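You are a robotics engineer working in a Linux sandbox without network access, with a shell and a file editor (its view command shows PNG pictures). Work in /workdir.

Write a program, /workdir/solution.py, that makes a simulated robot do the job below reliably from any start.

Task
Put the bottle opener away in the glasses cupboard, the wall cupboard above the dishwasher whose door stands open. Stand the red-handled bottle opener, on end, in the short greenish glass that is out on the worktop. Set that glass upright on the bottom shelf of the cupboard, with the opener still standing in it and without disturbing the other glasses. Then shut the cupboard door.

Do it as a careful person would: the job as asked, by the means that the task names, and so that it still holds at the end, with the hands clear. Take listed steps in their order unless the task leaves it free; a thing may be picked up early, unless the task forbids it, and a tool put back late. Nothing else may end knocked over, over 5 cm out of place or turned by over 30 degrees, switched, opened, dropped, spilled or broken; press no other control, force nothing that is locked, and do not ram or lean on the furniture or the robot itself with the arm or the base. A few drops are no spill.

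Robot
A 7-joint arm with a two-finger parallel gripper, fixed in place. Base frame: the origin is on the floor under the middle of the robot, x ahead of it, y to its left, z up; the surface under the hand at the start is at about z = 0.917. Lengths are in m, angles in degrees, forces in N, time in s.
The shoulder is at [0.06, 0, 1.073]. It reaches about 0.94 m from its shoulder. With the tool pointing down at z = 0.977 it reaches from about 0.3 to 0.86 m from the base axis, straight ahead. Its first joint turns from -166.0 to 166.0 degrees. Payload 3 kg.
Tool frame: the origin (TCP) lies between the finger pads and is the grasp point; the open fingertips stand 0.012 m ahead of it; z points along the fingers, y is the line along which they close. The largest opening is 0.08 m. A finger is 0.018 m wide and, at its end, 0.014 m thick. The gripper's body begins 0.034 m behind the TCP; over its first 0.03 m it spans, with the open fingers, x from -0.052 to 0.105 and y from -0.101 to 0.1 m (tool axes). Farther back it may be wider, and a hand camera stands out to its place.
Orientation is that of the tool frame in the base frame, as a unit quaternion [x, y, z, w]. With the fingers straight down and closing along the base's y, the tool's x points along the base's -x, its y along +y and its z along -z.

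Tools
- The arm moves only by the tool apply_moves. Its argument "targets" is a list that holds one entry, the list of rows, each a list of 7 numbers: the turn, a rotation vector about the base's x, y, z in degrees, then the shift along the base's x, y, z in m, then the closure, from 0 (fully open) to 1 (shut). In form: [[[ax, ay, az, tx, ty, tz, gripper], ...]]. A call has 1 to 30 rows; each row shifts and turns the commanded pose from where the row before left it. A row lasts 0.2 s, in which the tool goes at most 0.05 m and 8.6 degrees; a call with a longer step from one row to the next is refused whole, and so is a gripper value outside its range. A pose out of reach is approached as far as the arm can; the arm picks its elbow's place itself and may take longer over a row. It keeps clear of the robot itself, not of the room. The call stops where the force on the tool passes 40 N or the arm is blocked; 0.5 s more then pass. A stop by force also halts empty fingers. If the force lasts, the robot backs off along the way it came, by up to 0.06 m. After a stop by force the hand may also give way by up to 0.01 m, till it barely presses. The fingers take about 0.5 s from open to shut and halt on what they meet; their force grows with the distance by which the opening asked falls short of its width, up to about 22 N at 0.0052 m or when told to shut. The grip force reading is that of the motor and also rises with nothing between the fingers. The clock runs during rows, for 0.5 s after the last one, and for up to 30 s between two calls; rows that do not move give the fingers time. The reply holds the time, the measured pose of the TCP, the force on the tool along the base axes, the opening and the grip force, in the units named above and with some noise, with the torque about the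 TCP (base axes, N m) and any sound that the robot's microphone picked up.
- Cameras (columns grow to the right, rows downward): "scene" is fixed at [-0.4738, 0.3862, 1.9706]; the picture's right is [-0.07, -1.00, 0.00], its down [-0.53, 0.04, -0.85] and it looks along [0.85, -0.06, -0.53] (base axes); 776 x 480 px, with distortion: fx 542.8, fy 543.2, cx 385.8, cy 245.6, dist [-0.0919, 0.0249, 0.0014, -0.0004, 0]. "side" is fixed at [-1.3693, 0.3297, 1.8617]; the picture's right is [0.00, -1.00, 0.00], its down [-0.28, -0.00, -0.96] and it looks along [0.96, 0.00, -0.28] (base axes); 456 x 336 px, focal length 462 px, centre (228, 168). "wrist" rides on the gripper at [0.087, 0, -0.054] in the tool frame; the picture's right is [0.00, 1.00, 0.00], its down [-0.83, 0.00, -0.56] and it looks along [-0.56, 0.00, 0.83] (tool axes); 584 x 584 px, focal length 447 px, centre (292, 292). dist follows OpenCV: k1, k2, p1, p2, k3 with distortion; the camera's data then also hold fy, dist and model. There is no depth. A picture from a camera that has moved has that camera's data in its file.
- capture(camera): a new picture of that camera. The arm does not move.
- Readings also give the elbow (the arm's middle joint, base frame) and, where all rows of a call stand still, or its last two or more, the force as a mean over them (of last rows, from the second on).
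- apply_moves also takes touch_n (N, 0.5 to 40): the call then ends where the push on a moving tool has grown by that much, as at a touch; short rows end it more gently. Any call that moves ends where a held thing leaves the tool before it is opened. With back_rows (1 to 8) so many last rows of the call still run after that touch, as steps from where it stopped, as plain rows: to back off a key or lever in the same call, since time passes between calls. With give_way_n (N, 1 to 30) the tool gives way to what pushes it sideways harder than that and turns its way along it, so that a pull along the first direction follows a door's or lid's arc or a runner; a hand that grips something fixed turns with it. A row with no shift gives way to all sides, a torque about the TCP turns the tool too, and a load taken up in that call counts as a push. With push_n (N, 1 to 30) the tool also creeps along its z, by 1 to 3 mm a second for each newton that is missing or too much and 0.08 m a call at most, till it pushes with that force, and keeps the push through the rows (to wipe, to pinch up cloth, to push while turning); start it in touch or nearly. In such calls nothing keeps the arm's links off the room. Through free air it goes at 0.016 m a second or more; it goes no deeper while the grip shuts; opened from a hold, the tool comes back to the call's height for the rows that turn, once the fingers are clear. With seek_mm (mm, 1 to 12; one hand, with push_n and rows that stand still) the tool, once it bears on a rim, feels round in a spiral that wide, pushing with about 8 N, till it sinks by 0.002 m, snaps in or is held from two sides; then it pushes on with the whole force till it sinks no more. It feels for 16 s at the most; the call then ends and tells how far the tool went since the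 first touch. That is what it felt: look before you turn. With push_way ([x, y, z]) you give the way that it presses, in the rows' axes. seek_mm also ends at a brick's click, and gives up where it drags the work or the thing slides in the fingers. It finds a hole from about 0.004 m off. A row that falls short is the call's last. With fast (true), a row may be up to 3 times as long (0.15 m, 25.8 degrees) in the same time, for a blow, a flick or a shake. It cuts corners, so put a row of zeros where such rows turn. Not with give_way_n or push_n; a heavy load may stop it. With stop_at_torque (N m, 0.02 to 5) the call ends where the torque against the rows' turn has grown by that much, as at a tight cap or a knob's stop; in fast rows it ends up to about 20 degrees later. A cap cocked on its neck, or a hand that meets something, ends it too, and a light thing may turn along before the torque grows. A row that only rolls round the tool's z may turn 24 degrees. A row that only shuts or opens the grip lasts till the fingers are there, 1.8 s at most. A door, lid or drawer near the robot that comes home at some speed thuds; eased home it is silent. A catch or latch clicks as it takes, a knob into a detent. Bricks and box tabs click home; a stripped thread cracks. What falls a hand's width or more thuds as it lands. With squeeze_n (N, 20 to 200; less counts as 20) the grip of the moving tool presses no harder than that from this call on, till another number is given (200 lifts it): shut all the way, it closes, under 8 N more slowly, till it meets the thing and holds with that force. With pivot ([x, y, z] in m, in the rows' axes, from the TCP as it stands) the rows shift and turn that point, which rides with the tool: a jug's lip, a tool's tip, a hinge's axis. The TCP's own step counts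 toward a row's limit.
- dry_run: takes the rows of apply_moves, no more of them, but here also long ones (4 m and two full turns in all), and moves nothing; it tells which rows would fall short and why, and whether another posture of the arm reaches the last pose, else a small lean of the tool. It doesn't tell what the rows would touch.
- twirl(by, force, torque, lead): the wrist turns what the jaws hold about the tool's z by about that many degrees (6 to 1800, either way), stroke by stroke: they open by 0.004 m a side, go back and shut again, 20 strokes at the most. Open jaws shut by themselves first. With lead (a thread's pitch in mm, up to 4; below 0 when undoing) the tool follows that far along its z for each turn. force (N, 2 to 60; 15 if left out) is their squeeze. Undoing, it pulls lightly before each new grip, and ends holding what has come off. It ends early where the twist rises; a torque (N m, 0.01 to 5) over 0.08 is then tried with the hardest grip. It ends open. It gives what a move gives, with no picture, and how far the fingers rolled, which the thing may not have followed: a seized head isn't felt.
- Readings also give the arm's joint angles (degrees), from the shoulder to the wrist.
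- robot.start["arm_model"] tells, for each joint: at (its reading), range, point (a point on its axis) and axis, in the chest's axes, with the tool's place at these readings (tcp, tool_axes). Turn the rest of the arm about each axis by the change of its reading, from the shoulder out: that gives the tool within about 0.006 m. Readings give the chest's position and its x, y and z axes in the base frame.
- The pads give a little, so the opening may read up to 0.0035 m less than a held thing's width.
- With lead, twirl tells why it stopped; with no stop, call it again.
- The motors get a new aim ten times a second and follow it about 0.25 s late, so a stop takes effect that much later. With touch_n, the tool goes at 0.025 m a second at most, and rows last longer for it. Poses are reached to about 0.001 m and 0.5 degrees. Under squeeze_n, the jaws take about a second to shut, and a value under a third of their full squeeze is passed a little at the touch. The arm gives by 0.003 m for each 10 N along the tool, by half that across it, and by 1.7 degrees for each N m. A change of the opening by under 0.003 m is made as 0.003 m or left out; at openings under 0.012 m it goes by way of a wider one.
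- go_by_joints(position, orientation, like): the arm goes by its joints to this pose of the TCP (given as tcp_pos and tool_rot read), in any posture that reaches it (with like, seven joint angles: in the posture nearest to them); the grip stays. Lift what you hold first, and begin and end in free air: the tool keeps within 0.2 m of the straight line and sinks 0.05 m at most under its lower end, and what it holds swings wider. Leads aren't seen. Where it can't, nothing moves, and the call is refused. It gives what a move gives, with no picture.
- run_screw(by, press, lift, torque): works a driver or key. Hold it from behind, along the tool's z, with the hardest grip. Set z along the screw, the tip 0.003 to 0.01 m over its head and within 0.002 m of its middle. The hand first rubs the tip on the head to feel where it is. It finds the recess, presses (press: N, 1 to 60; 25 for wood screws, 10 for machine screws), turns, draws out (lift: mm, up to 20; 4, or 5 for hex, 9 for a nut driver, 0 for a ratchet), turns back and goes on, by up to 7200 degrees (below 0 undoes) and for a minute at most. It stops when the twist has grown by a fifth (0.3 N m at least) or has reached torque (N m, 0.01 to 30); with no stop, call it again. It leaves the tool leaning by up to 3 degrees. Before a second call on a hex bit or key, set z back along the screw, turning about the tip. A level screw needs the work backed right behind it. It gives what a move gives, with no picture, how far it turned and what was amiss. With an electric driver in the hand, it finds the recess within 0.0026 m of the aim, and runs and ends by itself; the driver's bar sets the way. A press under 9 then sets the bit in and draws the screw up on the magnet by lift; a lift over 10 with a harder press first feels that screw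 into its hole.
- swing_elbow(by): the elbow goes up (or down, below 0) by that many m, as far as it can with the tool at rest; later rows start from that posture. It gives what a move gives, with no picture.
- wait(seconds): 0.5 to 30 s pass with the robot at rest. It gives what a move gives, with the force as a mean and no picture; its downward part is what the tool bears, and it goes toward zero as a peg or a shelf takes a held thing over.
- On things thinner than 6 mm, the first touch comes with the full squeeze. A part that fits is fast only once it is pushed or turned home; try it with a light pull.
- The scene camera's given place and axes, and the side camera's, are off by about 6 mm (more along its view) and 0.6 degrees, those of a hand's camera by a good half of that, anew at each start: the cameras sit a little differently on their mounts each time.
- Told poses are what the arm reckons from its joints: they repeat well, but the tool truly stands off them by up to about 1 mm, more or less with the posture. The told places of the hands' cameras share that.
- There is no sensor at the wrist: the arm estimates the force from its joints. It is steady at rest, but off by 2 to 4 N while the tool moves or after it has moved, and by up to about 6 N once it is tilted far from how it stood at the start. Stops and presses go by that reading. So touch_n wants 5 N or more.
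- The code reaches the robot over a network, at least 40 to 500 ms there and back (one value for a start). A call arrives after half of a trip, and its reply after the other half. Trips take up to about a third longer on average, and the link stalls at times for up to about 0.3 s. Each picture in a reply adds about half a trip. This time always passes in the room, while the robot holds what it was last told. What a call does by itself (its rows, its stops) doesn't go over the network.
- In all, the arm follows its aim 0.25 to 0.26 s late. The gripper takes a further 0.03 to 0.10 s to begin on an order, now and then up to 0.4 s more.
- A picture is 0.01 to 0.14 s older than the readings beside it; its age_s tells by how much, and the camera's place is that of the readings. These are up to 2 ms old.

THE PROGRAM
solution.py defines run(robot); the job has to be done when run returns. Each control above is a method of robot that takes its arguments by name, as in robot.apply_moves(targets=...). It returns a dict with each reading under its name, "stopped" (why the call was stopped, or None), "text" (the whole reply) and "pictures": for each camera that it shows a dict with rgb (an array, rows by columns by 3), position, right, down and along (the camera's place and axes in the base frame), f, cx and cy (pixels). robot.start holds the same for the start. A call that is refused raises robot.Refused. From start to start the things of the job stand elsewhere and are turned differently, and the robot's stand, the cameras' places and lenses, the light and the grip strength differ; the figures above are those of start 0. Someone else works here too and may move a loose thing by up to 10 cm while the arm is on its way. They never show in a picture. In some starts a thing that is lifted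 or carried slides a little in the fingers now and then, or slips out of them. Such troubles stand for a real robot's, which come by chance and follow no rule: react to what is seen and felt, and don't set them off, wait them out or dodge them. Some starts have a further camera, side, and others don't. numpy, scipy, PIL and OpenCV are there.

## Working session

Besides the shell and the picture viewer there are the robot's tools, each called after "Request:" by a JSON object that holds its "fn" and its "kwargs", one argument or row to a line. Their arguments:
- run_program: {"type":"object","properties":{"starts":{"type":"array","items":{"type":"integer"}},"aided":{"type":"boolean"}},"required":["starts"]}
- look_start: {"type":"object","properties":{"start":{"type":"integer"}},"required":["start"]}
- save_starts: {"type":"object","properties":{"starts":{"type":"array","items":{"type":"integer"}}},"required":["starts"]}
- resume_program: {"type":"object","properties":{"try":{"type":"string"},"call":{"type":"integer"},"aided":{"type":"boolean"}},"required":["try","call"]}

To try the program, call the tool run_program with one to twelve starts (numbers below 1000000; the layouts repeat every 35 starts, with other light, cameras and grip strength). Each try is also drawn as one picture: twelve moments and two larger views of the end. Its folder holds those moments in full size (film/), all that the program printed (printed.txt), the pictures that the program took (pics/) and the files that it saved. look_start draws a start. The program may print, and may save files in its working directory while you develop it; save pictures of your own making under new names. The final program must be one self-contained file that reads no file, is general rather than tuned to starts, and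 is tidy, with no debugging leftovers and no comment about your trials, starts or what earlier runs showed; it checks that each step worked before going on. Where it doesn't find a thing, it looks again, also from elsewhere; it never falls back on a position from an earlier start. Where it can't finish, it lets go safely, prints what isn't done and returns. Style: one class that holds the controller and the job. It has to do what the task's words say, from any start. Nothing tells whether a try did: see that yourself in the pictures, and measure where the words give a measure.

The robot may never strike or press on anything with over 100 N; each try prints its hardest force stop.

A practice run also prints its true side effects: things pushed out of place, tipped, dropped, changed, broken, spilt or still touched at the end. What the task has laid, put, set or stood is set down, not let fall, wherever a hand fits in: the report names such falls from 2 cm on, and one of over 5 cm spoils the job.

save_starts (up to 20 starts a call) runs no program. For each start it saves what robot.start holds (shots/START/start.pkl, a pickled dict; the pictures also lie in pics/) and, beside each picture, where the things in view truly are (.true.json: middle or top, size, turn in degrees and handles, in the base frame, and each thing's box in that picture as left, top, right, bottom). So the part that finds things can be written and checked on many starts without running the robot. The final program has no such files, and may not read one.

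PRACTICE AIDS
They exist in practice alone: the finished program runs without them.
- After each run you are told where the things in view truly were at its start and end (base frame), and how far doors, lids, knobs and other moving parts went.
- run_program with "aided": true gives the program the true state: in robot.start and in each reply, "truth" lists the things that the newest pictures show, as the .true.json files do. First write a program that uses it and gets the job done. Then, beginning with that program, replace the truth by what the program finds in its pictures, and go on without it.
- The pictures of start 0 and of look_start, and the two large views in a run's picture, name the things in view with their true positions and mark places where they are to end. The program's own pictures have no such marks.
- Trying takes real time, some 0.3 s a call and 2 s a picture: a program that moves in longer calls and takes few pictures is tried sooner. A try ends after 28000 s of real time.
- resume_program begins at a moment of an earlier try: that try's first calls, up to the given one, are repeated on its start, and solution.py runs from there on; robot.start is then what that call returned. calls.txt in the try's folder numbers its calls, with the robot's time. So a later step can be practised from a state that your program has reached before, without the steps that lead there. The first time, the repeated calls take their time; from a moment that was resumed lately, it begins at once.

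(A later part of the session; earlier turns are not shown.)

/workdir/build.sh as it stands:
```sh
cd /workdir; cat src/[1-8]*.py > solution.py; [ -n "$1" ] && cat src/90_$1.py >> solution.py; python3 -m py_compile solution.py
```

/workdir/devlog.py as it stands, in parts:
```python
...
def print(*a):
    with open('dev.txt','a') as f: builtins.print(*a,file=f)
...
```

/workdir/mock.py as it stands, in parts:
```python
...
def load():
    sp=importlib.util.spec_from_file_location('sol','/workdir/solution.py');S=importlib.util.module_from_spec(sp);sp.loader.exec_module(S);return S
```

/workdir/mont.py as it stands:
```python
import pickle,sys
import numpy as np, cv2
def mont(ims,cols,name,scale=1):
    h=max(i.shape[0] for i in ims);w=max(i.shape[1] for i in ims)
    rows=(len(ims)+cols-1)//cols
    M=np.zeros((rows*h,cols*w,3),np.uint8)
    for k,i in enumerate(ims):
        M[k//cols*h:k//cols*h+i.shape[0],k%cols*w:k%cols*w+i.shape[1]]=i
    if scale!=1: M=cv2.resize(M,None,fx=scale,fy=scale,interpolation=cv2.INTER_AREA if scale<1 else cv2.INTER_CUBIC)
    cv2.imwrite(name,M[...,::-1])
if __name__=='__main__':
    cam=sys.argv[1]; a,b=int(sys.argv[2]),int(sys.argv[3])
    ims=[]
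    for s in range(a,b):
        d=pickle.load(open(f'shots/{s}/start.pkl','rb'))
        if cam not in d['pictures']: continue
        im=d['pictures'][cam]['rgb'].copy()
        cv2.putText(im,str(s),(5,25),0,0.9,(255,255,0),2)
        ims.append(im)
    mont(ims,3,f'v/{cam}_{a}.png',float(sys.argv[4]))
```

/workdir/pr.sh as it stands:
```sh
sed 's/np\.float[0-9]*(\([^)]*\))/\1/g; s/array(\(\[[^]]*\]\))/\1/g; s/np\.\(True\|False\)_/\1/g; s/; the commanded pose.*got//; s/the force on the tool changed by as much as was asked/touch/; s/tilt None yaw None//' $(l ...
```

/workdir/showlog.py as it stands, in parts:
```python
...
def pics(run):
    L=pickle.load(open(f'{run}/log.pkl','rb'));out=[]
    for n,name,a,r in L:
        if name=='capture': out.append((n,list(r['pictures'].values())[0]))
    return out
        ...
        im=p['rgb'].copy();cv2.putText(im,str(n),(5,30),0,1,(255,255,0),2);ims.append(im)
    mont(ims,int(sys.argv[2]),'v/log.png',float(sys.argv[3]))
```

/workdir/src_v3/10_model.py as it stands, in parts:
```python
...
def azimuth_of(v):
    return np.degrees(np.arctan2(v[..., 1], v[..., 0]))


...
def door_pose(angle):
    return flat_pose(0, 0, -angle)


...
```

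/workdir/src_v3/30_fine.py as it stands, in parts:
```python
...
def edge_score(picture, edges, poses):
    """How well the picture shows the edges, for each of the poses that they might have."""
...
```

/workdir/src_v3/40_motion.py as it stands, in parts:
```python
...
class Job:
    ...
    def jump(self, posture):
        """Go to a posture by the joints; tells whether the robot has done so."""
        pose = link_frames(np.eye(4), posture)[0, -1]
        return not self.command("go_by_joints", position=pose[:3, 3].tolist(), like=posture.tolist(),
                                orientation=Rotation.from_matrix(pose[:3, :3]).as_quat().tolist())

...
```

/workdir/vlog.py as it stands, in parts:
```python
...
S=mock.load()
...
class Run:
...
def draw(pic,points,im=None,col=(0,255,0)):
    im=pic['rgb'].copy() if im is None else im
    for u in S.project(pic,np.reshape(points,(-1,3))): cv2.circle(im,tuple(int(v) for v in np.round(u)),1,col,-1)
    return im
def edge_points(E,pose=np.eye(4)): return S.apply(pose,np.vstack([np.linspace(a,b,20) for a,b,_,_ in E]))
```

Request:
{"fn": "run_program", "kwargs": {
  "starts": [24,25,26,27,28,29,30,31,32,33,34,35],
  "aided": true
}}

```text
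start 24: the program ran to its end; ended at 169 s after 69 calls; force stops 0; side effects: none; picture: runs/017_start24/film.png
truly, at the start (base frame, m): bottle opener middle [0.455, 0.245, 0.922], turned -66.0 degrees; green glass middle [0.696, 0.387, 0.95], turned 87.0 degrees; glasses cupboard door middle [0.378, 0.511, 1.705], turned to 62.0 degrees (shut 0.0, open 105.0); front left burner cap middle [0.515, -0.12, 0.94], turned -90.0 degrees; front left pan support middle [0.515, -0.12, 0.938], turned -90.0 degrees; water glass middle [0.725, 0.399, 1.412], turned -75.0 degrees; back left burner cap middle [0.755, -0.095, 0.94], turned -90.0 degrees; back left pan support middle [0.755, -0.095, 0.938], turned -90.0 degrees; tall glass middle [0.72, 0.227, 1.67], turned -88.0 degrees
truly, at the end (base frame, m): bottle opener middle [0.738, 0.201, 1.435], turned -174.0 degrees; green glass middle [0.725, 0.199, 1.404], turned 92.0 degrees; glasses cupboard door middle [0.639, 0.362, 1.705], turned to -0.0 degrees (shut 0.0, open 105.0); water glass middle [0.725, 0.399, 1.412], turned -75.0 degrees; tall glass middle [0.72, 0.227, 1.67], turned -88.0 degrees; tall glass middle [0.721, 0.32, 1.67], turned -81.0 degrees; tall glass middle [0.722, 0.415, 1.67], turned -89.0 degrees
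truly, parts that move: glasses cupboard door turns from 0 (shut) to 105 (open) degrees: 62 at the start, -0 to 62 on the way, -0 at the end; oven function knob turns from 0 (shut) to 180 (open) degrees: 0 at the start, 0 to 0 on the way, 0 at the end
Done: the glass stands in the shut cupboard with the opener in it.

start 25: the program ran to its end; ended at 175 s after 83 calls; force stops 0; side effects: none; picture: runs/017_start25/film.png
truly, at the start (base frame, m): bottle opener middle [0.207, -0.427, 0.922], turned -57.0 degrees; green glass middle [0.537, -0.427, 0.95], turned -169.0 degrees; glasses cupboard bottom shelf top [0.462, -0.696, 1.364], turned -180.0 degrees; glasses cupboard door middle [0.611, -0.278, 1.705], turned to 62.0 degrees (shut 0.0, open 105.0)
truly, at the end (base frame, m): bottle opener middle [0.299, -0.639, 1.435], turned 76.0 degrees; green glass middle [0.301, -0.626, 1.404], turned -178.0 degrees; glasses cupboard door middle [0.462, -0.539, 1.705], turned to -0.0 degrees (shut 0.0, open 105.0)
truly, parts that move: glasses cupboard door turns from 0 (shut) to 105 (open) degrees: 62 at the start, -0 to 62 on the way, -0 at the end; gas hob front left knob turns from 0 (shut) to 160 (open) degrees: 0 at the start, 0 to 0 on the way, 0 at the end; gas hob back left knob turns from 0 (shut) to 160 (open) degrees: 0 at the start, 0 to 0 on the way, 0 at the end
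Done: the glass stands in the shut cupboard with the opener in it.

start 26: the program ran to its end; ended at 171 s after 72 calls; force stops 0; side effects: none; picture: runs/017_start26/film.png
truly, at the start (base frame, m): bottle opener middle [0.496, 0.079, 0.922], turned 179.0 degrees; green glass middle [0.585, 0.173, 0.95], turned -69.0 degrees; glasses cupboard bottom shelf top [0.846, 0.212, 1.364], turned -90.0 degrees; glasses cupboard door middle [0.428, 0.361, 1.705], turned to 62.0 degrees (shut 0.0, open 105.0); water glass middle [0.775, 0.201, 1.412], turned -75.0 degrees; water glass middle [0.77, 0.298, 1.412], turned -82.0 degrees; water glass middle [0.9, 0.089, 1.412], turned -90.0 degrees; water glass middle [0.9, 0.189, 1.412], turned -90.0 degrees; water glass middle [0.9, 0.289, 1.412], turned -90.0 degrees; tall glass middle [0.77, 0.077, 1.67], turned -88.0 degrees; tall glass middle [0.771, 0.17, 1.67], turned -81.0 degrees; tall glass middle [0.772, -0.008, 1.67], turned -99.0 degrees; tall glass middle [0.772, 0.265, 1.67], turned -89.0 degrees
truly, at the end (base frame, m): bottle opener middle [0.787, 0.037, 1.435], turned 150.0 degrees; green glass middle [0.776, 0.043, 1.404], turned -63.0 degrees; glasses cupboard door middle [0.689, 0.212, 1.705], turned to -0.0 degrees (shut 0.0, open 105.0)
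truly, parts that move: glasses cupboard door turns from 0 (shut) to 105 (open) degrees: 62 at the start, -0 to 62 on the way, -0 at the end
Done: the glass stands in the shut cupboard with the opener in it.

start 27: the program ran to its end; ended at 187 s after 94 calls; force stops 0; side effects: none; picture: runs/017_start27/film.png
truly, at the start (base frame, m): bottle opener middle [0.601, 0.117, 0.922], turned -38.0 degrees; green glass middle [0.719, 0.382, 0.95], turned -134.0 degrees; glasses cupboard bottom shelf top [0.946, 0.212, 1.364], turned -90.0 degrees; glasses cupboard door middle [0.528, 0.361, 1.705], turned to 62.0 degrees (shut 0.0, open 105.0); front left burner cap middle [0.665, -0.27, 0.94], turned -90.0 degrees; front left pan support middle [0.665, -0.27, 0.938], turned -90.0 degrees
truly, at the end (base frame, m): bottle opener middle [0.882, 0.037, 1.433], turned 102.0 degrees; green glass middle [0.88, 0.054, 1.404], turned -155.0 degrees; glasses cupboard bottom shelf top [0.946, 0.212, 1.364], turned -90.0 degrees; glasses cupboard door middle [0.789, 0.212, 1.705], turned to -0.0 degrees (shut 0.0, open 105.0); water glass middle [0.875, 0.306, 1.412], turned -75.0 degrees; tall glass middle [0.871, 0.17, 1.67], turned -81.0 degrees; tall glass middle [0.87, 0.077, 1.67], turned -88.0 degrees; tall glass middle [0.872, 0.265, 1.67], turned -89.0 degrees; tall glass middle [0.872, -0.008, 1.67], turned -99.0 degrees; tall glass middle [0.872, 0.361, 1.67], turned -90.0 degrees; water glass middle [1.0, 0.194, 1.412], turned -90.0 degrees; tall glass middle [0.96, 0.19, 1.67], turned -99.0 degrees; water glass middle [1.0, 0.294, 1.412], turned -90.0 degrees; tall glass middle [0.96, 0.272, 1.67], turned -90.0 degrees
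truly, parts that move: glasses cupboard door turns from 0 (shut) to 105 (open) degrees: 62 at the start, -0 to 62 on the way, -0 at the end
Setback: what was held has slipped out.
Done: the glass stands in the shut cupboard with the opener in it.

start 28: the program ran to its end; ended at 159 s after 71 calls; force stops 0; side effects: none; picture: runs/017_start28/film.png
truly, at the start (base frame, m): bottle opener middle [0.631, -0.183, 0.922], turned 109.0 degrees; green glass middle [0.684, 0.011, 0.95], turned -72.0 degrees; glasses cupboard door middle [0.629, 0.164, 1.705], turned to 62.0 degrees (shut 0.0, open 105.0)
truly, at the end (base frame, m): bottle opener middle [0.662, -0.314, 1.435], turned 112.0 degrees; green glass middle [0.657, -0.303, 1.404], turned -77.0 degrees; glasses cupboard door middle [0.707, -0.125, 1.705], turned to -0.0 degrees (shut 0.0, open 105.0)
truly, parts that move: glasses cupboard door turns from 0 (shut) to 105 (open) degrees: 62 at the start, -0 to 62 on the way, -0 at the end; dishwasher programme button slides from 0 (shut) to 3 (open) mm: -0 at the start, -0 to -0 on the way, -0 at the end
Done: the glass stands in the shut cupboard with the opener in it.

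start 29: the program ran to its end; ended at 199 s after 87 calls; force stops 0; side effects: none; picture: runs/017_start29/film.png
truly, at the start (base frame, m): bottle opener middle [0.647, -0.319, 0.922], turned -57.0 degrees; green glass middle [0.734, -0.127, 0.95], turned -141.0 degrees; glasses cupboard door middle [0.7, 0.235, 1.705], turned to 62.0 degrees (shut 0.0, open 105.0); water glass middle [0.896, -0.059, 1.412], turned -120.0 degrees; water glass middle [0.905, -0.226, 1.412], turned -135.0 degrees; water glass middle [0.961, 0.013, 1.412], turned -127.0 degrees; tall glass middle [0.74, -0.207, 1.67], turned -133.0 degrees; tall glass middle [0.682, -0.268, 1.67], turned -144.0 degrees; tall glass middle [0.807, -0.142, 1.67], turned -126.0 degrees
truly, at the end (base frame, m): bottle opener middle [0.73, -0.238, 1.435], turned 110.0 degrees; green glass middle [0.725, -0.227, 1.404], turned -133.0 degrees; glasses cupboard door middle [0.778, -0.055, 1.705], turned to -0.0 degrees (shut 0.0, open 105.0); water glass middle [0.896, -0.059, 1.412], turned -120.0 degrees; water glass middle [0.961, 0.013, 1.412], turned -127.0 degrees; tall glass middle [0.74, -0.207, 1.67], turned -133.0 degrees; tall glass middle [0.807, -0.142, 1.67], turned -126.0 degrees; tall glass middle [0.875, -0.075, 1.67], turned -134.0 degrees
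truly, parts that move: glasses cupboard door turns from 0 (shut) to 105 (open) degrees: 62 at the start, -0 to 62 on the way, -0 at the end; oven function knob turns from 0 (shut) to 180 (open) degrees: 0 at the start, 0 to 0 on the way, 0 at the end
Setback: the fingers missed the opener.
Done: the glass stands in the shut cupboard with the opener in it.

start 30: the program ran to its end; ended at 162 s after 74 calls; force stops 0; side effects: none; picture: runs/017_start30/film.png
truly, at the start (base frame, m): bottle opener middle [0.509, -0.051, 0.922], turned -140.0 degrees; green glass middle [0.689, -0.242, 0.95], turned -61.0 degrees; glasses cupboard door middle [0.629, 0.094, 1.705], turned to 62.0 degrees (shut 0.0, open 105.0); water glass middle [0.793, -0.233, 1.412], turned -120.0 degrees; water glass middle [0.857, -0.161, 1.412], turned -127.0 degrees; water glass middle [0.943, -0.26, 1.412], turned -135.0 degrees; tall glass middle [0.736, -0.283, 1.67], turned -126.0 degrees; tall glass middle [0.67, -0.348, 1.67], turned -133.0 degrees; tall glass middle [0.804, -0.217, 1.67], turned -134.0 degrees
truly, at the end (base frame, m): bottle opener middle [0.664, -0.382, 1.435], turned 129.0 degrees; green glass middle [0.655, -0.372, 1.404], turned -51.0 degrees; glasses cupboard door middle [0.707, -0.196, 1.705], turned to -0.0 degrees (shut 0.0, open 105.0); water glass middle [0.793, -0.233, 1.412], turned -120.0 degrees; water glass middle [0.857, -0.161, 1.412], turned -127.0 degrees; tall glass middle [0.736, -0.283, 1.67], turned -126.0 degrees; tall glass middle [0.67, -0.348, 1.67], turned -133.0 degrees; tall glass middle [0.804, -0.217, 1.67], turned -134.0 degrees
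truly, parts that move: glasses cupboard door turns from 0 (shut) to 105 (open) degrees: 62 at the start, -0 to 62 on the way, -0 at the end
Done: the glass stands in the shut cupboard with the opener in it.

start 31: the program ran to its end; ended at 173 s after 77 calls; force stops 0; side effects: none; picture: runs/017_start31/film.png
truly, at the start (base frame, m): bottle opener middle [0.684, -0.39, 0.922], turned 112.0 degrees; green glass middle [0.531, -0.173, 0.95], turned -129.0 degrees; glasses cupboard bottom shelf top [0.818, -0.377, 1.364], turned -135.0 degrees; glasses cupboard door middle [0.629, 0.023, 1.705], turned to 62.0 degrees (shut 0.0, open 105.0); water glass middle [0.826, -0.27, 1.412], turned -120.0 degrees; water glass middle [0.891, -0.198, 1.412], turned -127.0 degrees; water glass middle [0.835, -0.438, 1.412], turned -135.0 degrees; water glass middle [0.906, -0.367, 1.412], turned -135.0 degrees; tall glass middle [0.736, -0.354, 1.67], turned -126.0 degrees; tall glass middle [0.67, -0.419, 1.67], turned -133.0 degrees
truly, at the end (base frame, m): bottle opener middle [0.665, -0.451, 1.435], turned 137.0 degrees; green glass middle [0.655, -0.444, 1.404], turned -111.0 degrees; glasses cupboard bottom shelf top [0.818, -0.377, 1.364], turned -135.0 degrees; glasses cupboard door middle [0.707, -0.267, 1.705], turned to -0.0 degrees (shut 0.0, open 105.0); water glass middle [0.826, -0.27, 1.412], turned -120.0 degrees; water glass middle [0.891, -0.198, 1.412], turned -127.0 degrees; tall glass middle [0.736, -0.354, 1.67], turned -126.0 degrees; water glass middle [0.835, -0.438, 1.412], turned -135.0 degrees; tall glass middle [0.67, -0.419, 1.67], turned -133.0 degrees; tall glass middle [0.804, -0.288, 1.67], turned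 -134.0 degrees; water glass middle [0.906, -0.367, 1.412], turned -135.0 degrees; tall glass middle [0.611, -0.48, 1.67], turned -144.0 degrees
truly, parts that move: glasses cupboard door turns from 0 (shut) to 105 (open) degrees: 62 at the start, -0 to 62 on the way, -0 at the end; dishwasher door turns from 0 (shut) to 88 (open) degrees: 0 at the start, 0 to 0 on the way, 0 at the end
Done: the glass stands in the shut cupboard with the opener in it.

start 32: the program ran to its end; ended at 234 s after 112 calls; force stops 0; side effects: none; picture: runs/017_start32/film.png
truly, at the start (base frame, m): bottle opener middle [0.512, 0.177, 0.922], turned 59.0 degrees; green glass middle [0.564, 0.465, 0.95], turned 114.0 degrees; glasses cupboard door middle [0.278, 0.511, 1.705], turned to 62.0 degrees (shut 0.0, open 105.0); water glass middle [0.75, 0.22, 1.412], turned -90.0 degrees; tall glass middle [0.622, 0.142, 1.67], turned -99.0 degrees; front left burner cap middle [0.415, -0.12, 0.94], turned -90.0 degrees; front left pan support middle [0.415, -0.12, 0.938], turned -90.0 degrees; tall glass middle [0.62, 0.227, 1.67], turned -88.0 degrees; back left burner cap middle [0.655, -0.095, 0.94], turned -90.0 degrees
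truly, at the end (base frame, m): bottle opener middle [0.633, 0.207, 1.435], turned -152.0 degrees; green glass middle [0.622, 0.201, 1.404], turned 126.0 degrees; glasses cupboard door middle [0.539, 0.362, 1.705], turned to -0.0 degrees (shut 0.0, open 105.0); tall glass middle [0.622, 0.142, 1.67], turned -99.0 degrees
truly, parts that move: glasses cupboard door turns from 0 (shut) to 105 (open) degrees: 62 at the start, -0 to 62 on the way, -0 at the end; dishwasher start button slides from 0 (shut) to 3 (open) mm: -0 at the start, -0 to -0 on the way, -0 at the end; dishwasher programme button slides from 0 (shut) to 3 (open) mm: -0 at the start, -0 to -0 on the way, -0 at the end; dishwasher power button slides from 0 (shut) to 3 (open) mm: -0 at the start, -0 to -0 on the way, -0 at the end
Setback: what was held has slipped out.
Setback: what was held has slipped out.
Done: the glass stands in the shut cupboard with the opener in it.

start 33: the program ran to its end; ended at 198 s after 79 calls; force stops 0; side effects: none; picture: runs/017_start33/film.png
truly, at the start (base frame, m): bottle opener middle [0.492, 0.2, 0.922], turned -42.0 degrees; green glass middle [0.543, 0.363, 0.95], turned -47.0 degrees; glasses cupboard door middle [0.378, 0.411, 1.705], turned to 62.0 degrees (shut 0.0, open 105.0); front left burner cap middle [0.515, -0.22, 0.94], turned -90.0 degrees; front left pan support middle [0.515, -0.22, 0.938], turned -90.0 degrees; back left burner cap middle [0.755, -0.195, 0.94], turned -90.0 degrees
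truly, at the end (base frame, m): bottle opener middle [0.738, 0.11, 1.435], turned -121.0 degrees; green glass middle [0.731, 0.099, 1.404], turned -74.0 degrees; glasses cupboard door middle [0.639, 0.262, 1.705], turned to -0.0 degrees (shut 0.0, open 105.0); tall glass middle [0.722, 0.315, 1.67], turned -89.0 degrees
truly, parts that move: glasses cupboard door turns from 0 (shut) to 105 (open) degrees: 62 at the start, -0 to 62 on the way, -0 at the end; left grease filter turns from 0 (shut) to 70 (open) degrees: 0.2 at the start, 0.2 to 0.2 on the way, 0.2 at the end; dishwasher start button slides from 0 (shut) to 3 (open) mm: -0 at the start, -0 to -0 on the way, -0 at the end; dishwasher programme button slides from 0 (shut) to 3 (open) mm: -0 at the start, -0 to -0 on the way, -0 at the end
Done: the glass stands in the shut cupboard with the opener in it.

start 34: the program ran to its end; ended at 170 s after 76 calls; force stops 0; side effects: none; picture: runs/017_start34/film.png
truly, at the start (base frame, m): bottle opener middle [0.704, 0.287, 0.922], turned 175.0 degrees; green glass middle [0.732, 0.049, 0.95], turned 113.0 degrees; glasses cupboard bottom shelf top [0.996, 0.262, 1.364], turned -90.0 degrees; glasses cupboard door middle [0.578, 0.411, 1.705], turned to 62.0 degrees (shut 0.0, open 105.0); front left burner cap middle [0.715, -0.22, 0.94], turned -90.0 degrees; front left pan support middle [0.715, -0.22, 0.938], turned -90.0 degrees
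truly, at the end (base frame, m): bottle opener middle [0.942, 0.102, 1.435], turned 162.0 degrees; green glass middle [0.929, 0.105, 1.404], turned 141.0 degrees; glasses cupboard bottom shelf top [0.996, 0.262, 1.364], turned -90.0 degrees; glasses cupboard door middle [0.839, 0.262, 1.705], turned to -0.0 degrees (shut 0.0, open 105.0); tall glass middle [0.92, 0.127, 1.67], turned -88.0 degrees; tall glass middle [0.921, 0.22, 1.67], turned -81.0 degrees; water glass middle [0.968, 0.402, 1.412], turned -75.0 degrees; tall glass middle [0.922, 0.315, 1.67], turned -89.0 degrees
truly, parts that move: glasses cupboard door turns from 0 (shut) to 105 (open) degrees: 62 at the start, -0 to 62 on the way, -0 at the end; oven function knob turns from 0 (shut) to 180 (open) degrees: 0 at the start, 0 to 0 on the way, 0 at the end
Done: the glass stands in the shut cupboard with the opener in it.

start 35: the program ran to its end; ended at 205 s after 92 calls; force stops 0; side effects: none; picture: runs/017_start35/film.png
truly, at the start (base frame, m): bottle opener middle [0.463, 0.274, 0.922], turned 153.0 degrees; green glass middle [0.503, 0.437, 0.95], turned 8.0 degrees; glasses cupboard bottom shelf top [0.696, 0.462, 1.364], turned -90.0 degrees; glasses cupboard door middle [0.278, 0.611, 1.705], turned to 62.0 degrees (shut 0.0, open 105.0); back left burner cap middle [0.655, 0.005, 0.94], turned -90.0 degrees; front left burner cap middle [0.415, -0.02, 0.94], turned -90.0 degrees; back left pan support middle [0.655, 0.005, 0.938], turned -90.0 degrees; front left pan support middle [0.415, -0.02, 0.938], turned -90.0 degrees; front right burner cap middle [0.47, -0.31, 0.94], turned -90.0 degrees; back right burner cap middle [0.665, -0.3,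 0.94], turned -90.0 degrees; front right pan support middle [0.47, -0.31, 0.938], turned -90.0 degrees; back right pan support middle [0.665, -0.3, 0.938], turned -90.0 degrees
truly, at the end (base frame, m): bottle opener middle [0.637, 0.305, 1.435], turned -164.0 degrees; green glass middle [0.625, 0.301, 1.404], turned 15.0 degrees; glasses cupboard door middle [0.539, 0.462, 1.705], turned to -0.0 degrees (shut 0.0, open 105.0); tall glass middle [0.62, 0.327, 1.67], turned -88.0 degrees; tall glass middle [0.621, 0.42, 1.67], turned -81.0 degrees; tall glass middle [0.622, 0.242, 1.67], turned -99.0 degrees
truly, parts that move: glasses cupboard door turns from 0 (shut) to 105 (open) degrees: 62 at the start, -0 to 62 on the way, -0 at the end; oven function knob turns from 0 (shut) to 180 (open) degrees: 0 at the start, 0 to 0 on the way, 0 at the end; oven temperature knob turns from 0 (shut) to 260 (open) degrees: 0 at the start, 0 to 0 on the way, 0 at the end
Setback: the glass has slid in the fingers.
Done: the glass stands in the shut cupboard with the opener in it.
```

```bash
cd /workdir; cat > brief.sh <<'E'
for r in "$@"; do echo == $r; bash pr.sh $r 170 | grep "REFUSED\|dev [1-9][0-9]\|survey\|set_down\|find_door\|guess\|lay_\|move_\|held [0-9]\|leant\|thud\|push_glass\|Setback\|Not done\|stopped stopped.*left" | grep -v "set_down (True, \[.\{10,12\} *-\?[0-4]\.\|glass \[-2[0-3]\|find_door (-\?0\.\|find_door (6[12]" | sed 's/dev 0.0 F.*//'; done
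E
bash brief.sh runs/017_*; bash pr.sh runs/017_start29 200 | sed -n 8,50p;  bash pr.sh runs/017_start35 200 | grep -v "find_rims" | sed -n 12,70p
```

```text
== runs/017_start24
< 11 survey ('err at shelf', [-0.2,  3.1], 'yaw', 0.56, 'door', 61.25)
   held 25 bottle opener [ 2.4 -0.5  4. ] 18.4 w 0.0218
< 69 find_door (-3.0, -0.0)
== runs/017_start25
< 15 survey ('err at shelf', [-0.5,  1.6], 'yaw', -0.37, 'door', 62.0)
   held 39 bottle opener [0.2 0.6 7.9] 2.0 w 0.022
  call 72 go_by_joints REFUSED [   9.   13.   -7.  123. -101.  119. -148.]
  call 81 go_by_joints REFUSED [  17.  -27.  -33.  139. -128.  115. -109.]
== runs/017_start26
< 10 survey ('err at shelf', [ 0.1, -0.4], 'yaw', 0.65, 'door', 61.0)
   held 29 bottle opener [ 1.7 -0.9  5. ] 20.0 w 0.0221
== runs/017_start27
< 11 survey ('err at shelf', [-2.4, -1.5], 'yaw', 0.81, 'door', 61.0)
   held 31 bottle opener [1.7 0.2 5.1] 18.1 w 0.022
   held 32 bottle opener [2.1 0.3 5. ] 21.8 w 0.022
  call 58 apply_moves t 103.0 stopped stopped in row 7: the held thing left the tool; the commanded pose is now the measured one 
Setback: what was held has slipped out.
  call 86 go_by_joints t 163.3 stopped None dev 12.4 F [0.8, -2.0, 0.8] w 0.0 []
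== runs/017_start28
< 11 survey ('err at shelf', [-3.6,  3.2], 'yaw', -0.02, 'door', 62.25)
   held 27 bottle opener [3.4 0.  4.7] 19.9 w 0.022
   held 32 bottle opener [ 2.7 -0.3  5.1] 23.2 w 0.022
   held 39 bottle opener [0.3 0.2 5.5] 23.9 w 0.022
  call 62 go_by_joints REFUSED [  21.   -1.   20.  135. -106.  114. -147.]
== runs/017_start29
< 10 survey ('err at shelf', [1.5, 0.9], 'yaw', -0.61, 'door', 62.25)
Setback: the fingers missed the opener.
   held 43 bottle opener [ 3.3 -0.1  3.7] 20.0 w 0.0221
   held 51 bottle opener [-2.1 -0.9  4.8] 22.4 w 0.0221
  call 77 go_by_joints REFUSED [  40.   21.   -5.  107. -108.  116. -125.]
  call 79 go_by_joints REFUSED [  55.   35.  -10.  101. -129.  130. -134.]
== runs/017_start30
< 10 survey ('err at shelf', [-1.6,  2.4], 'yaw', 0.59, 'door', 61.5)
   held 29 bottle opener [ 3.4 -0.2  4.5] 18.1 w 0.0221
   held 32 bottle opener [ 2.2 -0.8  4.9] 21.2 w 0.0221
== runs/017_start31
< 10 survey ('err at shelf', [-1.4,  2.1], 'yaw', -0.34, 'door', 61.75)
   held 25 bottle opener [-0.4  0.7  3.7] -5.2 w 0.0219
   held 31 bottle opener [-0.1  0.5  2.5] -2.7 w 0.0219
   held 36 bottle opener [-0.6 -0.3  3.9] -5.3 w 0.0219
  call 43 go_by_joints REFUSED [ -30.   29.   72.  166. -101.   87.  -64.]
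< 77 find_door (-2.0, -0.0)
== runs/017_start32
< 10 survey ('err at shelf', [1.4, 1.6], 'yaw', 0.42, 'door', 61.25)
   held 26 bottle opener [0.1 0.9 5. ] 10.1 w 0.022
  call 27 apply_moves t 52.1 stopped stopped in row 6: the held thing left the tool; the commanded pose is now the measured one 
Setback: what was held has slipped out.
   held 47 bottle opener [1.2 0.4 4.1] 11.9 w 0.022
  call 50 apply_moves t 95.7 stopped stopped in row 5: the held thing left the tool; the commanded pose is now the measured one 
Setback: what was held has slipped out.
   held 70 bottle opener [1.2 0.1 5.7] 18.1 w 0.022
== runs/017_start33
< 10 survey ('err at shelf', [-4.4,  3.4], 'yaw', -0.56, 'door', 62.5)
   held 31 bottle opener [ 1.8 -0.1  5.3] 18.1 w 0.0221
== runs/017_start34
< 11 survey ('err at shelf', [-1.7, -0.6], 'yaw', 0.16, 'door', 61.5)
   held 29 bottle opener [1.1 0.5 3.6] 2.2 w 0.0217
   held 30 bottle opener [1.1 0.9 5. ] 15.5 w 0.0217
   held 31 bottle opener [ 1.8 -0.   6.9] 12.1 w 0.0217
   held 51 green glass [-17.2   0.3  10.9] 4.0 w 0.0679
> 56 push_glass_in t 114.6
  call 65 go_by_joints t 138.3 stopped None dev 24.5 F [-1.1, 0.2, 1.3] w 0.0 []
== runs/017_start35
< 11 survey ('err at shelf', [-1.1,  1.9], 'yaw', -0.94, 'door', 62.5)
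   held 35 bottle opener [0.3 0.3 8.3] -4.8 w 0.0221
   held 54 green glass [-45.6   1.1   9.6] 1.0 w 0.0697
Setback: the glass has slid in the fingers.
< 59 set_down (False, [-0. , -1. , 23.3])
< 10 survey ('err at shelf', [1.5, 0.9], 'yaw', -0.61, 'door', 62.25)
    15 find_rims ([0.86, 0.23, 0.19], [ 0.027, -0.374,  0.99 ], [-1.4, -1.1,  0. ])
    15 find_standing_opener (0.0, None, 168)
    16 find_rims ([0.06, -1.0, -1.0], [ 0.001, -0.557,  0.914], [ -27.3, -183.8,  -75.5])
    16 find_rims ([0.4, -1.0, -1.0], [ 0.15 , -0.58 ,  0.914], [ 121.3, -207.3,  -75.5])
    16 find_lying_opener (1.14, [ 1. , -0.9,  1. ], 1.0)
< 16 plan_carry ('az', -23.0, 'spot', [ 0.086, -0.449,  1.428], -10.0, 'pitch', 14.0)
> 16 pick_opener t 32.0
    20 find_rims ([0.05, -1.0, -1.0], [-0.007, -0.554,  0.914], [ -35.3, -181.2,  -75.5])
    20 find_rims ([0.46, -1.0, -1.0], [ 0.155, -0.585,  0.914], [ 126.8, -212. ,  -75.5])
    20 find_lying_opener (1.07, [ 1.2, -0.5,  1. ], -0.8)
Setback: the fingers missed the opener.
> 25 let_go t 55.4
    27 find_rims ([0.0, 0.0, 0.0], [-0.273, -0.674,  0.99 ], [-301.4, -301.1,    0. ])
    33 find_rims ([0.88, 0.23, 0.21], [ 0.028, -0.374,  0.99 ], [-0.4, -1.1,  0. ])
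    33 find_standing_opener (0.0, None, 163)
    34 find_rims ([0.06, -1.0, -1.0], [ 0.098, -0.515,  0.914], [  69.5, -142.1,  -75.5])
    34 find_rims ([0.01, -1.0, -1.0], [ 0.243, -0.549,  0.914], [ 214.9, -176.4,  -75.5])
    34 find_lying_opener (0.95, [2.8, 0.1, 0.5], 2.4)
< 34 plan_carry ('az', -16.0, 'spot', [ 0.086, -0.449,  1.428], -10.0, 'pitch', 14.0)
> 34 pick_opener t 69.2
    38 find_rims ([0.06, -1.0, -1.0], [ 0.095, -0.517,  0.914], [  66.6, -143.6,  -75.5])
    38 find_rims ([0.46, -1.0, -1.0], [ 0.246, -0.557,  0.914], [ 217.2, -184.1,  -75.5])
    38 find_lying_opener (1.01, [1.7, 0.1, 0.5], -1.0)
   held 43 bottle opener [ 3.3 -0.1  3.7] 20.0 w 0.0221
> 44 stand_opener t 94.4
    49 find_held_opener [0.9, 'was', [1.6, 0. , 3.8], 20.0, 'now', [0.1, 0. , 5.3], 21.5, 'true', [ 2.2, -0.1,  2.4], 20.4]
    50 find_rims ([0.84, 0.21, 0.16], [ 0.028, -0.374,  0.99 ], [-0.4, -1.1,  0. ])
   held 51 bottle opener [-2.1 -0.9  4.8] 22.4 w 0.0221
  call 53 apply_moves t 116.3 stopped stopped in row 25: touch dev 0.0 F [-0.3, 1.5, 0.4] w 0.0221 []
< 53 set_down (True, [0.3, 0.5, 3.3])
   truth 54 bottle opener [0.739, -0.139, 0.981] tilt 57 yaw 103.0 
    56 find_rims ([0.73, 0.19, 0.18], [ 0.029, -0.374,  0.99 ], [ 0.6, -1.1,  0. ])
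    56 find_standing_opener (0.92, 330.0, -33)
> 56 shelve_glass t 122.0
< 56 plan_carry ('az', -19.0, 'spot', [ 0.086, -0.449,  1.428], -10.0, 'pitch', 14.0)
    58 find_rims ([0.68, 0.22, 0.15], [ 0.028, -0.373,  0.99 ], [-0.4, -0.1,  0. ])
    58 find_standing_opener (0.94, 330.0, -33)
    60 find_rims ([0.69, -1.0, -1.0], [ 0.028, -0.373,  0.99 ], [-0.4, -0.1,  0. ])
    60 find_standing_opener (0.94, 330.0, -33)
    62 find_rims ([0.5, -1.0, -1.0], [ 0.029, -0.374,  0.99 ], [ 0.6, -1.1,  0. ])
    62 find_standing_opener (0.95, 330.0, -33)
   held 63 green glass [-21.6  -0.3  11.9] 0.0 w 0.0685
   truth 22 bottle opener [0.408, 0.231, 0.922] tilt 0 yaw 112.0 
    24 find_lying_opener (0.93, [-4.2, -2.5,  1. ], -9.9)
    28 find_lying_opener (1.13, [0.4, 0.7, 1. ], 1.5)
    30 find_lying_opener (1.14, [0.1, 1. , 1. ], 1.4)
   held 35 bottle opener [0.3 0.3 8.3] -4.8 w 0.0221
> 36 stand_opener t 69.9
    39 find_held_opener [0.96, 'was', [-0.2, -0. ,  7. ], -2.8, 'now', [-0.2,  0. ,  7. ], -2.8, 'true', [0.3, 1.6, 8.5], -3.5]
  call 43 apply_moves t 84.1 stopped stopped in row 27: touch dev 0.0 F [-0.3, -2.8, 2.6] w 0.0221 []
< 43 set_down (True, [ 0.2,  0.6, -1.2])
   truth 44 bottle opener [0.516, 0.44, 0.981] tilt 56 yaw -177.0 
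    46 find_standing_opener (0.93, 4.0, -1)
> 46 shelve_glass t 89.8
< 46 plan_carry ('az', -20.0, 'spot', [ 0.086, -0.449,  1.428], -10.0, 'pitch', 14.0)
    48 find_standing_opener (0.83, 0.0, -1)
    50 find_standing_opener (0.88, 0.0, -1)
    52 find_standing_opener (0.88, 8.0, -1)
   held 53 green glass [-21.8   0.5  12.7] 0.0 w 0.0686
   held 54 green glass [-45.6   1.1   9.6] 1.0 w 0.0697
Setback: the glass has slid in the fingers.
> 56 let_go t 110.6
> 56 return_glass t 110.6
  call 58 apply_moves t 120.7 stopped stopped in row 6: touch dev 0.0 F [1.4, -3.3, 1.2] w 0.0697 []
  call 59 apply_moves t 121.8 stopped stopped in row 2: touch dev 0.0 F [-0.2, -3.3, 1.7] w 0.0697 []
< 59 set_down (False, [-0. , -1. , 23.3])
    63 find_standing_opener (0.91, 8.0, 5)
> 63 shelve_glass t 128.7
< 63 plan_carry ('az', -16.0, 'spot', [ 0.086, -0.449,  1.428], -10.0, 'pitch', 14.0)
    65 find_standing_opener (0.93, 8.0, 5)
    67 find_standing_opener (0.93, 8.0, 5)
    69 find_standing_opener (0.92, 8.0, 5)
   held 70 green glass [-21.5   0.2  12.8] 0.0 w 0.0689
    74 find_standing_opener (0.93, 19.0, 15)
  call 76 apply_moves t 158.6 stopped stopped in row 8: touch dev 0.0 F [-1.1, -3.3, 0.9] w 0.0681 []
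   truth 76 green glass [0.627, 0.301, 1.405] tilt 3 yaw 15.0 
   held 76 green glass [-20.1   0.3  11.9] 3.0 w 0.0681
< 76 set_down (True, [ 0.1, -0.4, -0.6])
   truth 77 bottle opener [0.637, 0.305, 1.435] tilt 56 yaw -164.0 
   truth 77 green glass [0.625, 0.301, 1.404] tilt 0 yaw 15.0 
> 79 check_shelf t 165.5
    80 find_standing_opener (0.95, 15.0, 15)
> 80 push_door t 165.5
   truth 87 glasses cupboard door [0.349, 0.527, 1.705]  40.3
   truth 88 glasses cupboard door [0.469, 0.469, 1.705]  13.8
  call 89 apply_moves t 200.3 stopped None dev 0.0 F [-0.9, -2.1, -0.1] w 0.0 ['heard: click']
   truth 89 glasses cupboard door [0.539, 0.462, 1.705]  -0.0
< 92 find_door (-0.25, -0.0)
Done: the glass stands in the shut cupboard with the opener in it.
real time 388
```

```bash
cd /workdir && export OMP_NUM_THREADS=1 OPENBLAS_NUM_THREADS=1 && ./build.sh && python3 t_moves.py 012 013 015 016 017 2>&1 | cut -c1-230; (nohup python3 t_plan.py $(for i in $(seq 0 34); do echo 1:$i; done) > /tmp/m1.txt 2>&1 &); (nohup python3 t_plan.py $(for i in $(seq 0 34); do echo 2:$i; done) > /tmp/m2.txt 2>&1 &)
```

```text
013_start13 27 SLIP t 56.9 tcp [-0.119 -0.5    1.038] from [-0.13  -0.556  1.012] w before 0.0207 stopped in row 12: None
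013_start13 36 t 75.2 bottle opener [-0.048 -0.485  0.922] -> [-0.09  -0.464  0.924] tcp [-0.062 -0.465  1.006] [-0.064 -0.475  0.992] dist 0.088 0.073 w 0.0799
013_start13 37 t 76.8 bottle opener [-0.09  -0.464  0.924] -> [-0.114 -0.443  0.922] tcp [-0.064 -0.475  0.992] [-0.05  -0.489  0.992] dist 0.074 0.083 w 0.0799
013_start13 89 SLIP t 183.2 tcp [-0.002 -0.314  1.135] from [-0.109 -0.278  1.135] w before 0.0187 stopped in row 8:  None
013_start13 90 t 185.4 bottle opener [ 0.225 -0.409  0.927] -> [ 0.23  -0.424  0.917] tcp [-0.002 -0.314  1.135] [-0.002 -0.314  1.135] dist 0.323 0.322 w 0.0799
013_start13 108 SLIP t 222.7 tcp [-0.078 -0.267  1.102] from [-0.056 -0.251  1.081] w before 0.0194 stopped in row 5:  None
013_start14 25 t 57.4 bottle opener [ 0.113 -0.465  0.922] -> [ 0.035 -0.412  0.921] tcp [ 0.126 -0.378  0.981] [ 0.16  -0.436  0.989] dist 0.106 0.087 w 0.0799
013_start15 26 SLIP t 51.1 tcp [-0.053 -0.53   0.97 ] from [-0.052 -0.53   0.926] w before 0.022 stopped in row 6:  None
013_start4 27 SLIP t 60.2 tcp [-0.046 -0.299  1.032] from [-0.046 -0.299  1.032] w before 0.0135 the held thing lef None
013_start4 147 SLIP t 274.6 tcp [-0.08  -0.472  1.035] from [-0.033 -0.426  1.001] w before 0.0675 stopped in row 5:  None
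013_start4 158 SLIP t 297.2 tcp [-0.124 -0.447  1.134] from [-0.086 -0.433  1.001] w before 0.0683 stopped in row 8:  thud
015_start13 26 SLIP t 53.5 tcp [-0.118 -0.51   1.035] from [-0.13  -0.557  1.014] w before 0.0218 stopped in row 10: None
015_start13 68 SLIP t 135.4 tcp [-0.07  -0.342  1.037] from [-0.016 -0.309  1.01 ] w before 0.0697 stopped in row 5:  None
015_start13 89 t 189.6 bottle opener [-0.059 -0.334  0.992] -> [-0.064 -0.328  0.979] tcp [-0.059 -0.309  0.968] [-0.059 -0.309  0.967] dist 0.035 0.035 w 0.0799
015_start13 89 t 189.6 green glass [-0.054 -0.315  0.964] -> [-0.055 -0.314  0.95 ] tcp [-0.059 -0.309  0.968] [-0.059 -0.309  0.967] dist 0.009 0.008 w 0.0799
015_start3 29 t 60.5 bottle opener [-0.049 -0.488  0.922] -> [-0.116 -0.48   0.921] tcp [-0.09  -0.471  1.071] [-0.084 -0.517  0.99 ] dist 0.155 0.082 w 0.08
016_start15 24 t 50.6 bottle opener [-0.083 -0.493  0.922] -> [-0.046 -0.53   0.922] tcp [-0.053 -0.531  0.99 ] [-0.053 -0.53   0.976] dist 0.083 0.072 w 0.04
016_start15 29 SLIP t 63.5 tcp [-0.111 -0.447  1.011] from [-0.053 -0.53   1.011] w before 0.0168 stopped in row 7:  None
016_start15 51 SLIP t 102.2 tcp [-0.06  -0.487  0.997] from [-0.06  -0.486  0.926] w before 0.022 stopped in row 10: None
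016_start18 63 SLIP t 105.1 tcp [-0.179 -0.474  1.037] from [-0.247 -0.396  1.009] w before 0.0691 stopped in row 6:  None
016_start18 77 SLIP t 130.9 tcp [-0.206 -0.437  1.01 ] from [-0.206 -0.437  0.974] w before 0.0697 stopped in row 5:  None
016_start2 47 t 92.2 bottle opener [-0.224 -0.536  0.922] -> [-0.178 -0.555  0.922] tcp [-0.177 -0.574  1.022] [-0.205 -0.551  1.006] dist 0.116 0.088 w 0.08
016_start22 36 SLIP t 73.4 tcp [ 0.045 -0.525  0.983] from [ 0.045 -0.526  0.925] w before 0.0224 stopped in row 8:  None
017_start26 18 t 39.5 bottle opener [-0.187 -0.424  0.922] -> [-0.182 -0.477  0.921] tcp [-0.131 -0.474  1.05 ] [-0.165 -0.423  0.991] dist 0.149 0.072 w 0.08
017_start27 58 SLIP t 103.0 tcp [-0.088 -0.257  1.03 ] from [-0.072 -0.123  1.009] w before 0.0695 stopped in row 7:  None
017_start28 17 t 38.6 bottle opener [-0.007 -0.386  0.922] -> [ 0.016 -0.367  0.922] tcp [-0.1   -0.364  1.084] [-0.076 -0.353  0.996] dist 0.188 0.106 w 0.08
017_start28 18 t 40.0 bottle opener [ 0.016 -0.367  0.922] -> [ 0.048 -0.341  0.921] tcp [-0.076 -0.353  0.996] [ 0.038 -0.406  0.991] dist 0.119 0.082 w 0.08
017_start29 22 t 48.7 bottle opener [ 0.1   -0.571  0.922] -> [ 0.154 -0.554  0.922] tcp [ 0.055 -0.563  0.994] [ 0.055 -0.562  0.979] dist 0.086 0.074 w 0.04
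017_start29 23 t 51.5 bottle opener [ 0.154 -0.554  0.922] -> [ 0.193 -0.542  0.921] tcp [ 0.055 -0.562  0.979] [ 0.055 -0.562  0.938] dist 0.115 0.101 w 0.04
017_start32 27 SLIP t 52.1 tcp [-0.048 -0.518  0.971] from [-0.047 -0.517  0.925] w before 0.022 stopped in row 6:  None
017_start32 50 SLIP t 95.7 tcp [-0.047 -0.433  1.02 ] from [-0.046 -0.465  1.014] w before 0.022 stopped in row 5:  None
017_start33 23 t 50.3 bottle opener [-0.141 -0.353  0.922] -> [-0.204 -0.342  0.922] tcp [-0.16  -0.3    1.028] [-0.175 -0.319  0.991] dist 0.120 0.084 w 0.08
017_start33 25 t 53.2 bottle opener [-0.204 -0.342  0.922] -> [-0.218 -0.339  0.922] tcp [-0.175 -0.319  0.991] [-0.25  -0.312  0.991] dist 0.078 0.088 w 0.08
017_start35 22 t 45.9 bottle opener [-0.07  -0.479  0.922] -> [-0.125 -0.522  0.922] tcp [-0.162 -0.457  1.01 ] [-0.094 -0.473  1.002] dist 0.129 0.083 w 0.0801
```

```bash
cd /workdir && export OMP_NUM_THREADS=1 OPENBLAS_NUM_THREADS=1 && cat > t_door3.py <<'E'
from vlog import *
import os
if not os.path.exists('/tmp/door.pkl'):
    D=[]
    for r in sorted(glob.glob('runs/01[567]_*')):
        R=Run(r)
        for n in R.pics:
            if R.tags[n] and 'find_door' in R.tags[n]: D.append((r[5:],n,R.truth[n]['glasses cupboard door']['now'],R.pics[n]))
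    pickle.dump(D,open('/tmp/door.pkl','wb'))
D=pickle.load(open('/tmp/door.pkl','rb'));ims=[]
for r,n,d,p in D:
    if d>40: continue
    E=S.DOOR_FROM_OUTSIDE;a=np.arange(-8,15,.25);sc=[S.edge_score(p,[e],S.door_pose(a)) for e in E]
    print(r,n,'az %.0f'%S.azimuth_of(p['along']),p['position'].round(2),['%.2f/%.2f'%(a[s.argmax()],s.max()) for s in sc+[sum(sc)]])
    if r in('017_start24','017_start31','016_start7','017_start25','017_start29','016_start21','016_start2'): ims.append(draw(p,edge_points(E)))
mont(ims,4,'v/log.png',.66)
E
python3 t_door3.py
```

```text
015_start13 119 az -38 [-0.26 -0.3   1.41] ['-1.00/0.81', '2.00/0.80', '-0.25/0.74', '-0.25/1.56']
015_start17 75 az -32 [-0.28 -0.32  1.41] ['-0.25/0.85', '4.25/0.86', '0.50/0.75', '0.50/1.58']
015_start3 83 az -30 [-0.28 -0.33  1.41] ['-0.25/0.60', '4.25/0.63', '0.50/0.55', '0.50/1.13']
016_start11 74 az -39 [-0.25 -0.29  1.41] ['-0.75/0.58', '0.00/0.67', '9.00/0.54', '0.00/1.20']
016_start15 133 az -30 [-0.29 -0.34  1.41] ['-0.50/0.66', '4.50/0.70', '0.25/0.61', '0.25/1.25']
016_start16 77 az -30 [-0.29 -0.34  1.41] ['-0.25/0.73', '4.75/0.78', '0.50/0.65', '0.50/1.40']
016_start18 110 az -20 [-0.31 -0.38  1.41] ['-7.50/0.65', '0.50/0.68', '0.00/0.54', '0.25/1.07']
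016_start19 76 az -40 [-0.26 -0.29  1.41] ['-0.75/0.83', '2.00/0.89', '0.00/0.82', '0.00/1.71']
016_start2 101 az -20 [-0.31 -0.39  1.41] ['-0.75/0.74', '8.25/0.69', '-0.25/0.74', '-0.25/1.70']
016_start20 67 az -29 [-0.29 -0.34  1.41] ['-1.00/0.80', '4.00/0.85', '-0.25/0.81', '-0.25/1.61']
016_start21 74 az -39 [-0.25 -0.3   1.41] ['-1.00/0.75', '1.75/0.80', '-0.25/0.65', '-0.25/1.42']
016_start22 103 az -30 [-0.28 -0.34  1.41] ['-1.00/0.66', '4.00/0.72', '-0.25/0.74', '-0.25/1.36']
016_start23 89 az -20 [-0.31 -0.39  1.41] ['-0.50/0.68', '0.75/0.68', '0.00/0.54', '0.25/1.05']
016_start4 67 az -19 [-0.31 -0.39  1.41] ['0.00/0.70', '0.75/0.68', '0.50/0.73', '0.25/1.65']
016_start7 85 az -40 [-0.25 -0.29  1.41] ['-2.25/0.41', '0.25/0.44', '8.50/0.43', '0.25/0.71']
016_start7 88 az -30 [-0.36 -0.29  1.41] ['-0.25/0.66', '5.50/0.71', '0.50/0.52', '0.50/1.13']
017_start24 69 az -41 [-0.25 -0.29  1.41] ['-0.50/0.58', '0.25/0.69', '8.50/0.55', '0.25/1.07']
017_start25 83 az -40 [-0.25 -0.29  1.41] ['-0.50/0.78', '2.00/0.86', '0.00/0.71', '0.00/1.51']
017_start26 72 az -31 [-0.28 -0.33  1.41] ['-0.50/0.58', '4.00/0.67', '0.00/0.57', '0.25/1.20']
017_start27 94 az -31 [-0.28 -0.33  1.41] ['-0.75/0.61', '0.25/0.64', '0.00/0.52', '0.00/1.10']
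017_start28 71 az -30 [-0.28 -0.34  1.41] ['-0.50/0.78', '4.25/0.80', '0.00/0.71', '0.25/1.40']
017_start29 87 az -40 [-0.26 -0.29  1.41] ['-0.75/0.71', '0.00/0.72', '0.00/0.59', '0.00/1.34']
017_start30 74 az -30 [-0.28 -0.33  1.41] ['-4.25/0.63', '0.50/0.71', '0.00/0.51', '0.25/1.16']
017_start31 77 az -40 [-0.25 -0.29  1.41] ['-2.25/0.57', '0.50/0.71', '8.75/0.57', '0.25/1.18']
017_start32 112 az -20 [-0.31 -0.39  1.41] ['0.00/0.70', '1.00/0.68', '0.50/0.68', '0.50/1.35']
017_start33 79 az -29 [-0.28 -0.34  1.41] ['-1.00/0.75', '4.00/0.80', '-0.50/0.71', '-0.25/1.45']
017_start34 76 az -20 [-0.31 -0.39  1.41] ['-0.50/0.74', '8.50/0.76', '0.00/0.68', '0.25/1.19']
017_start35 92 az -19 [-0.31 -0.4   1.41] ['-0.50/0.74', '9.75/0.67', '0.25/0.52', '-0.25/1.15']
```

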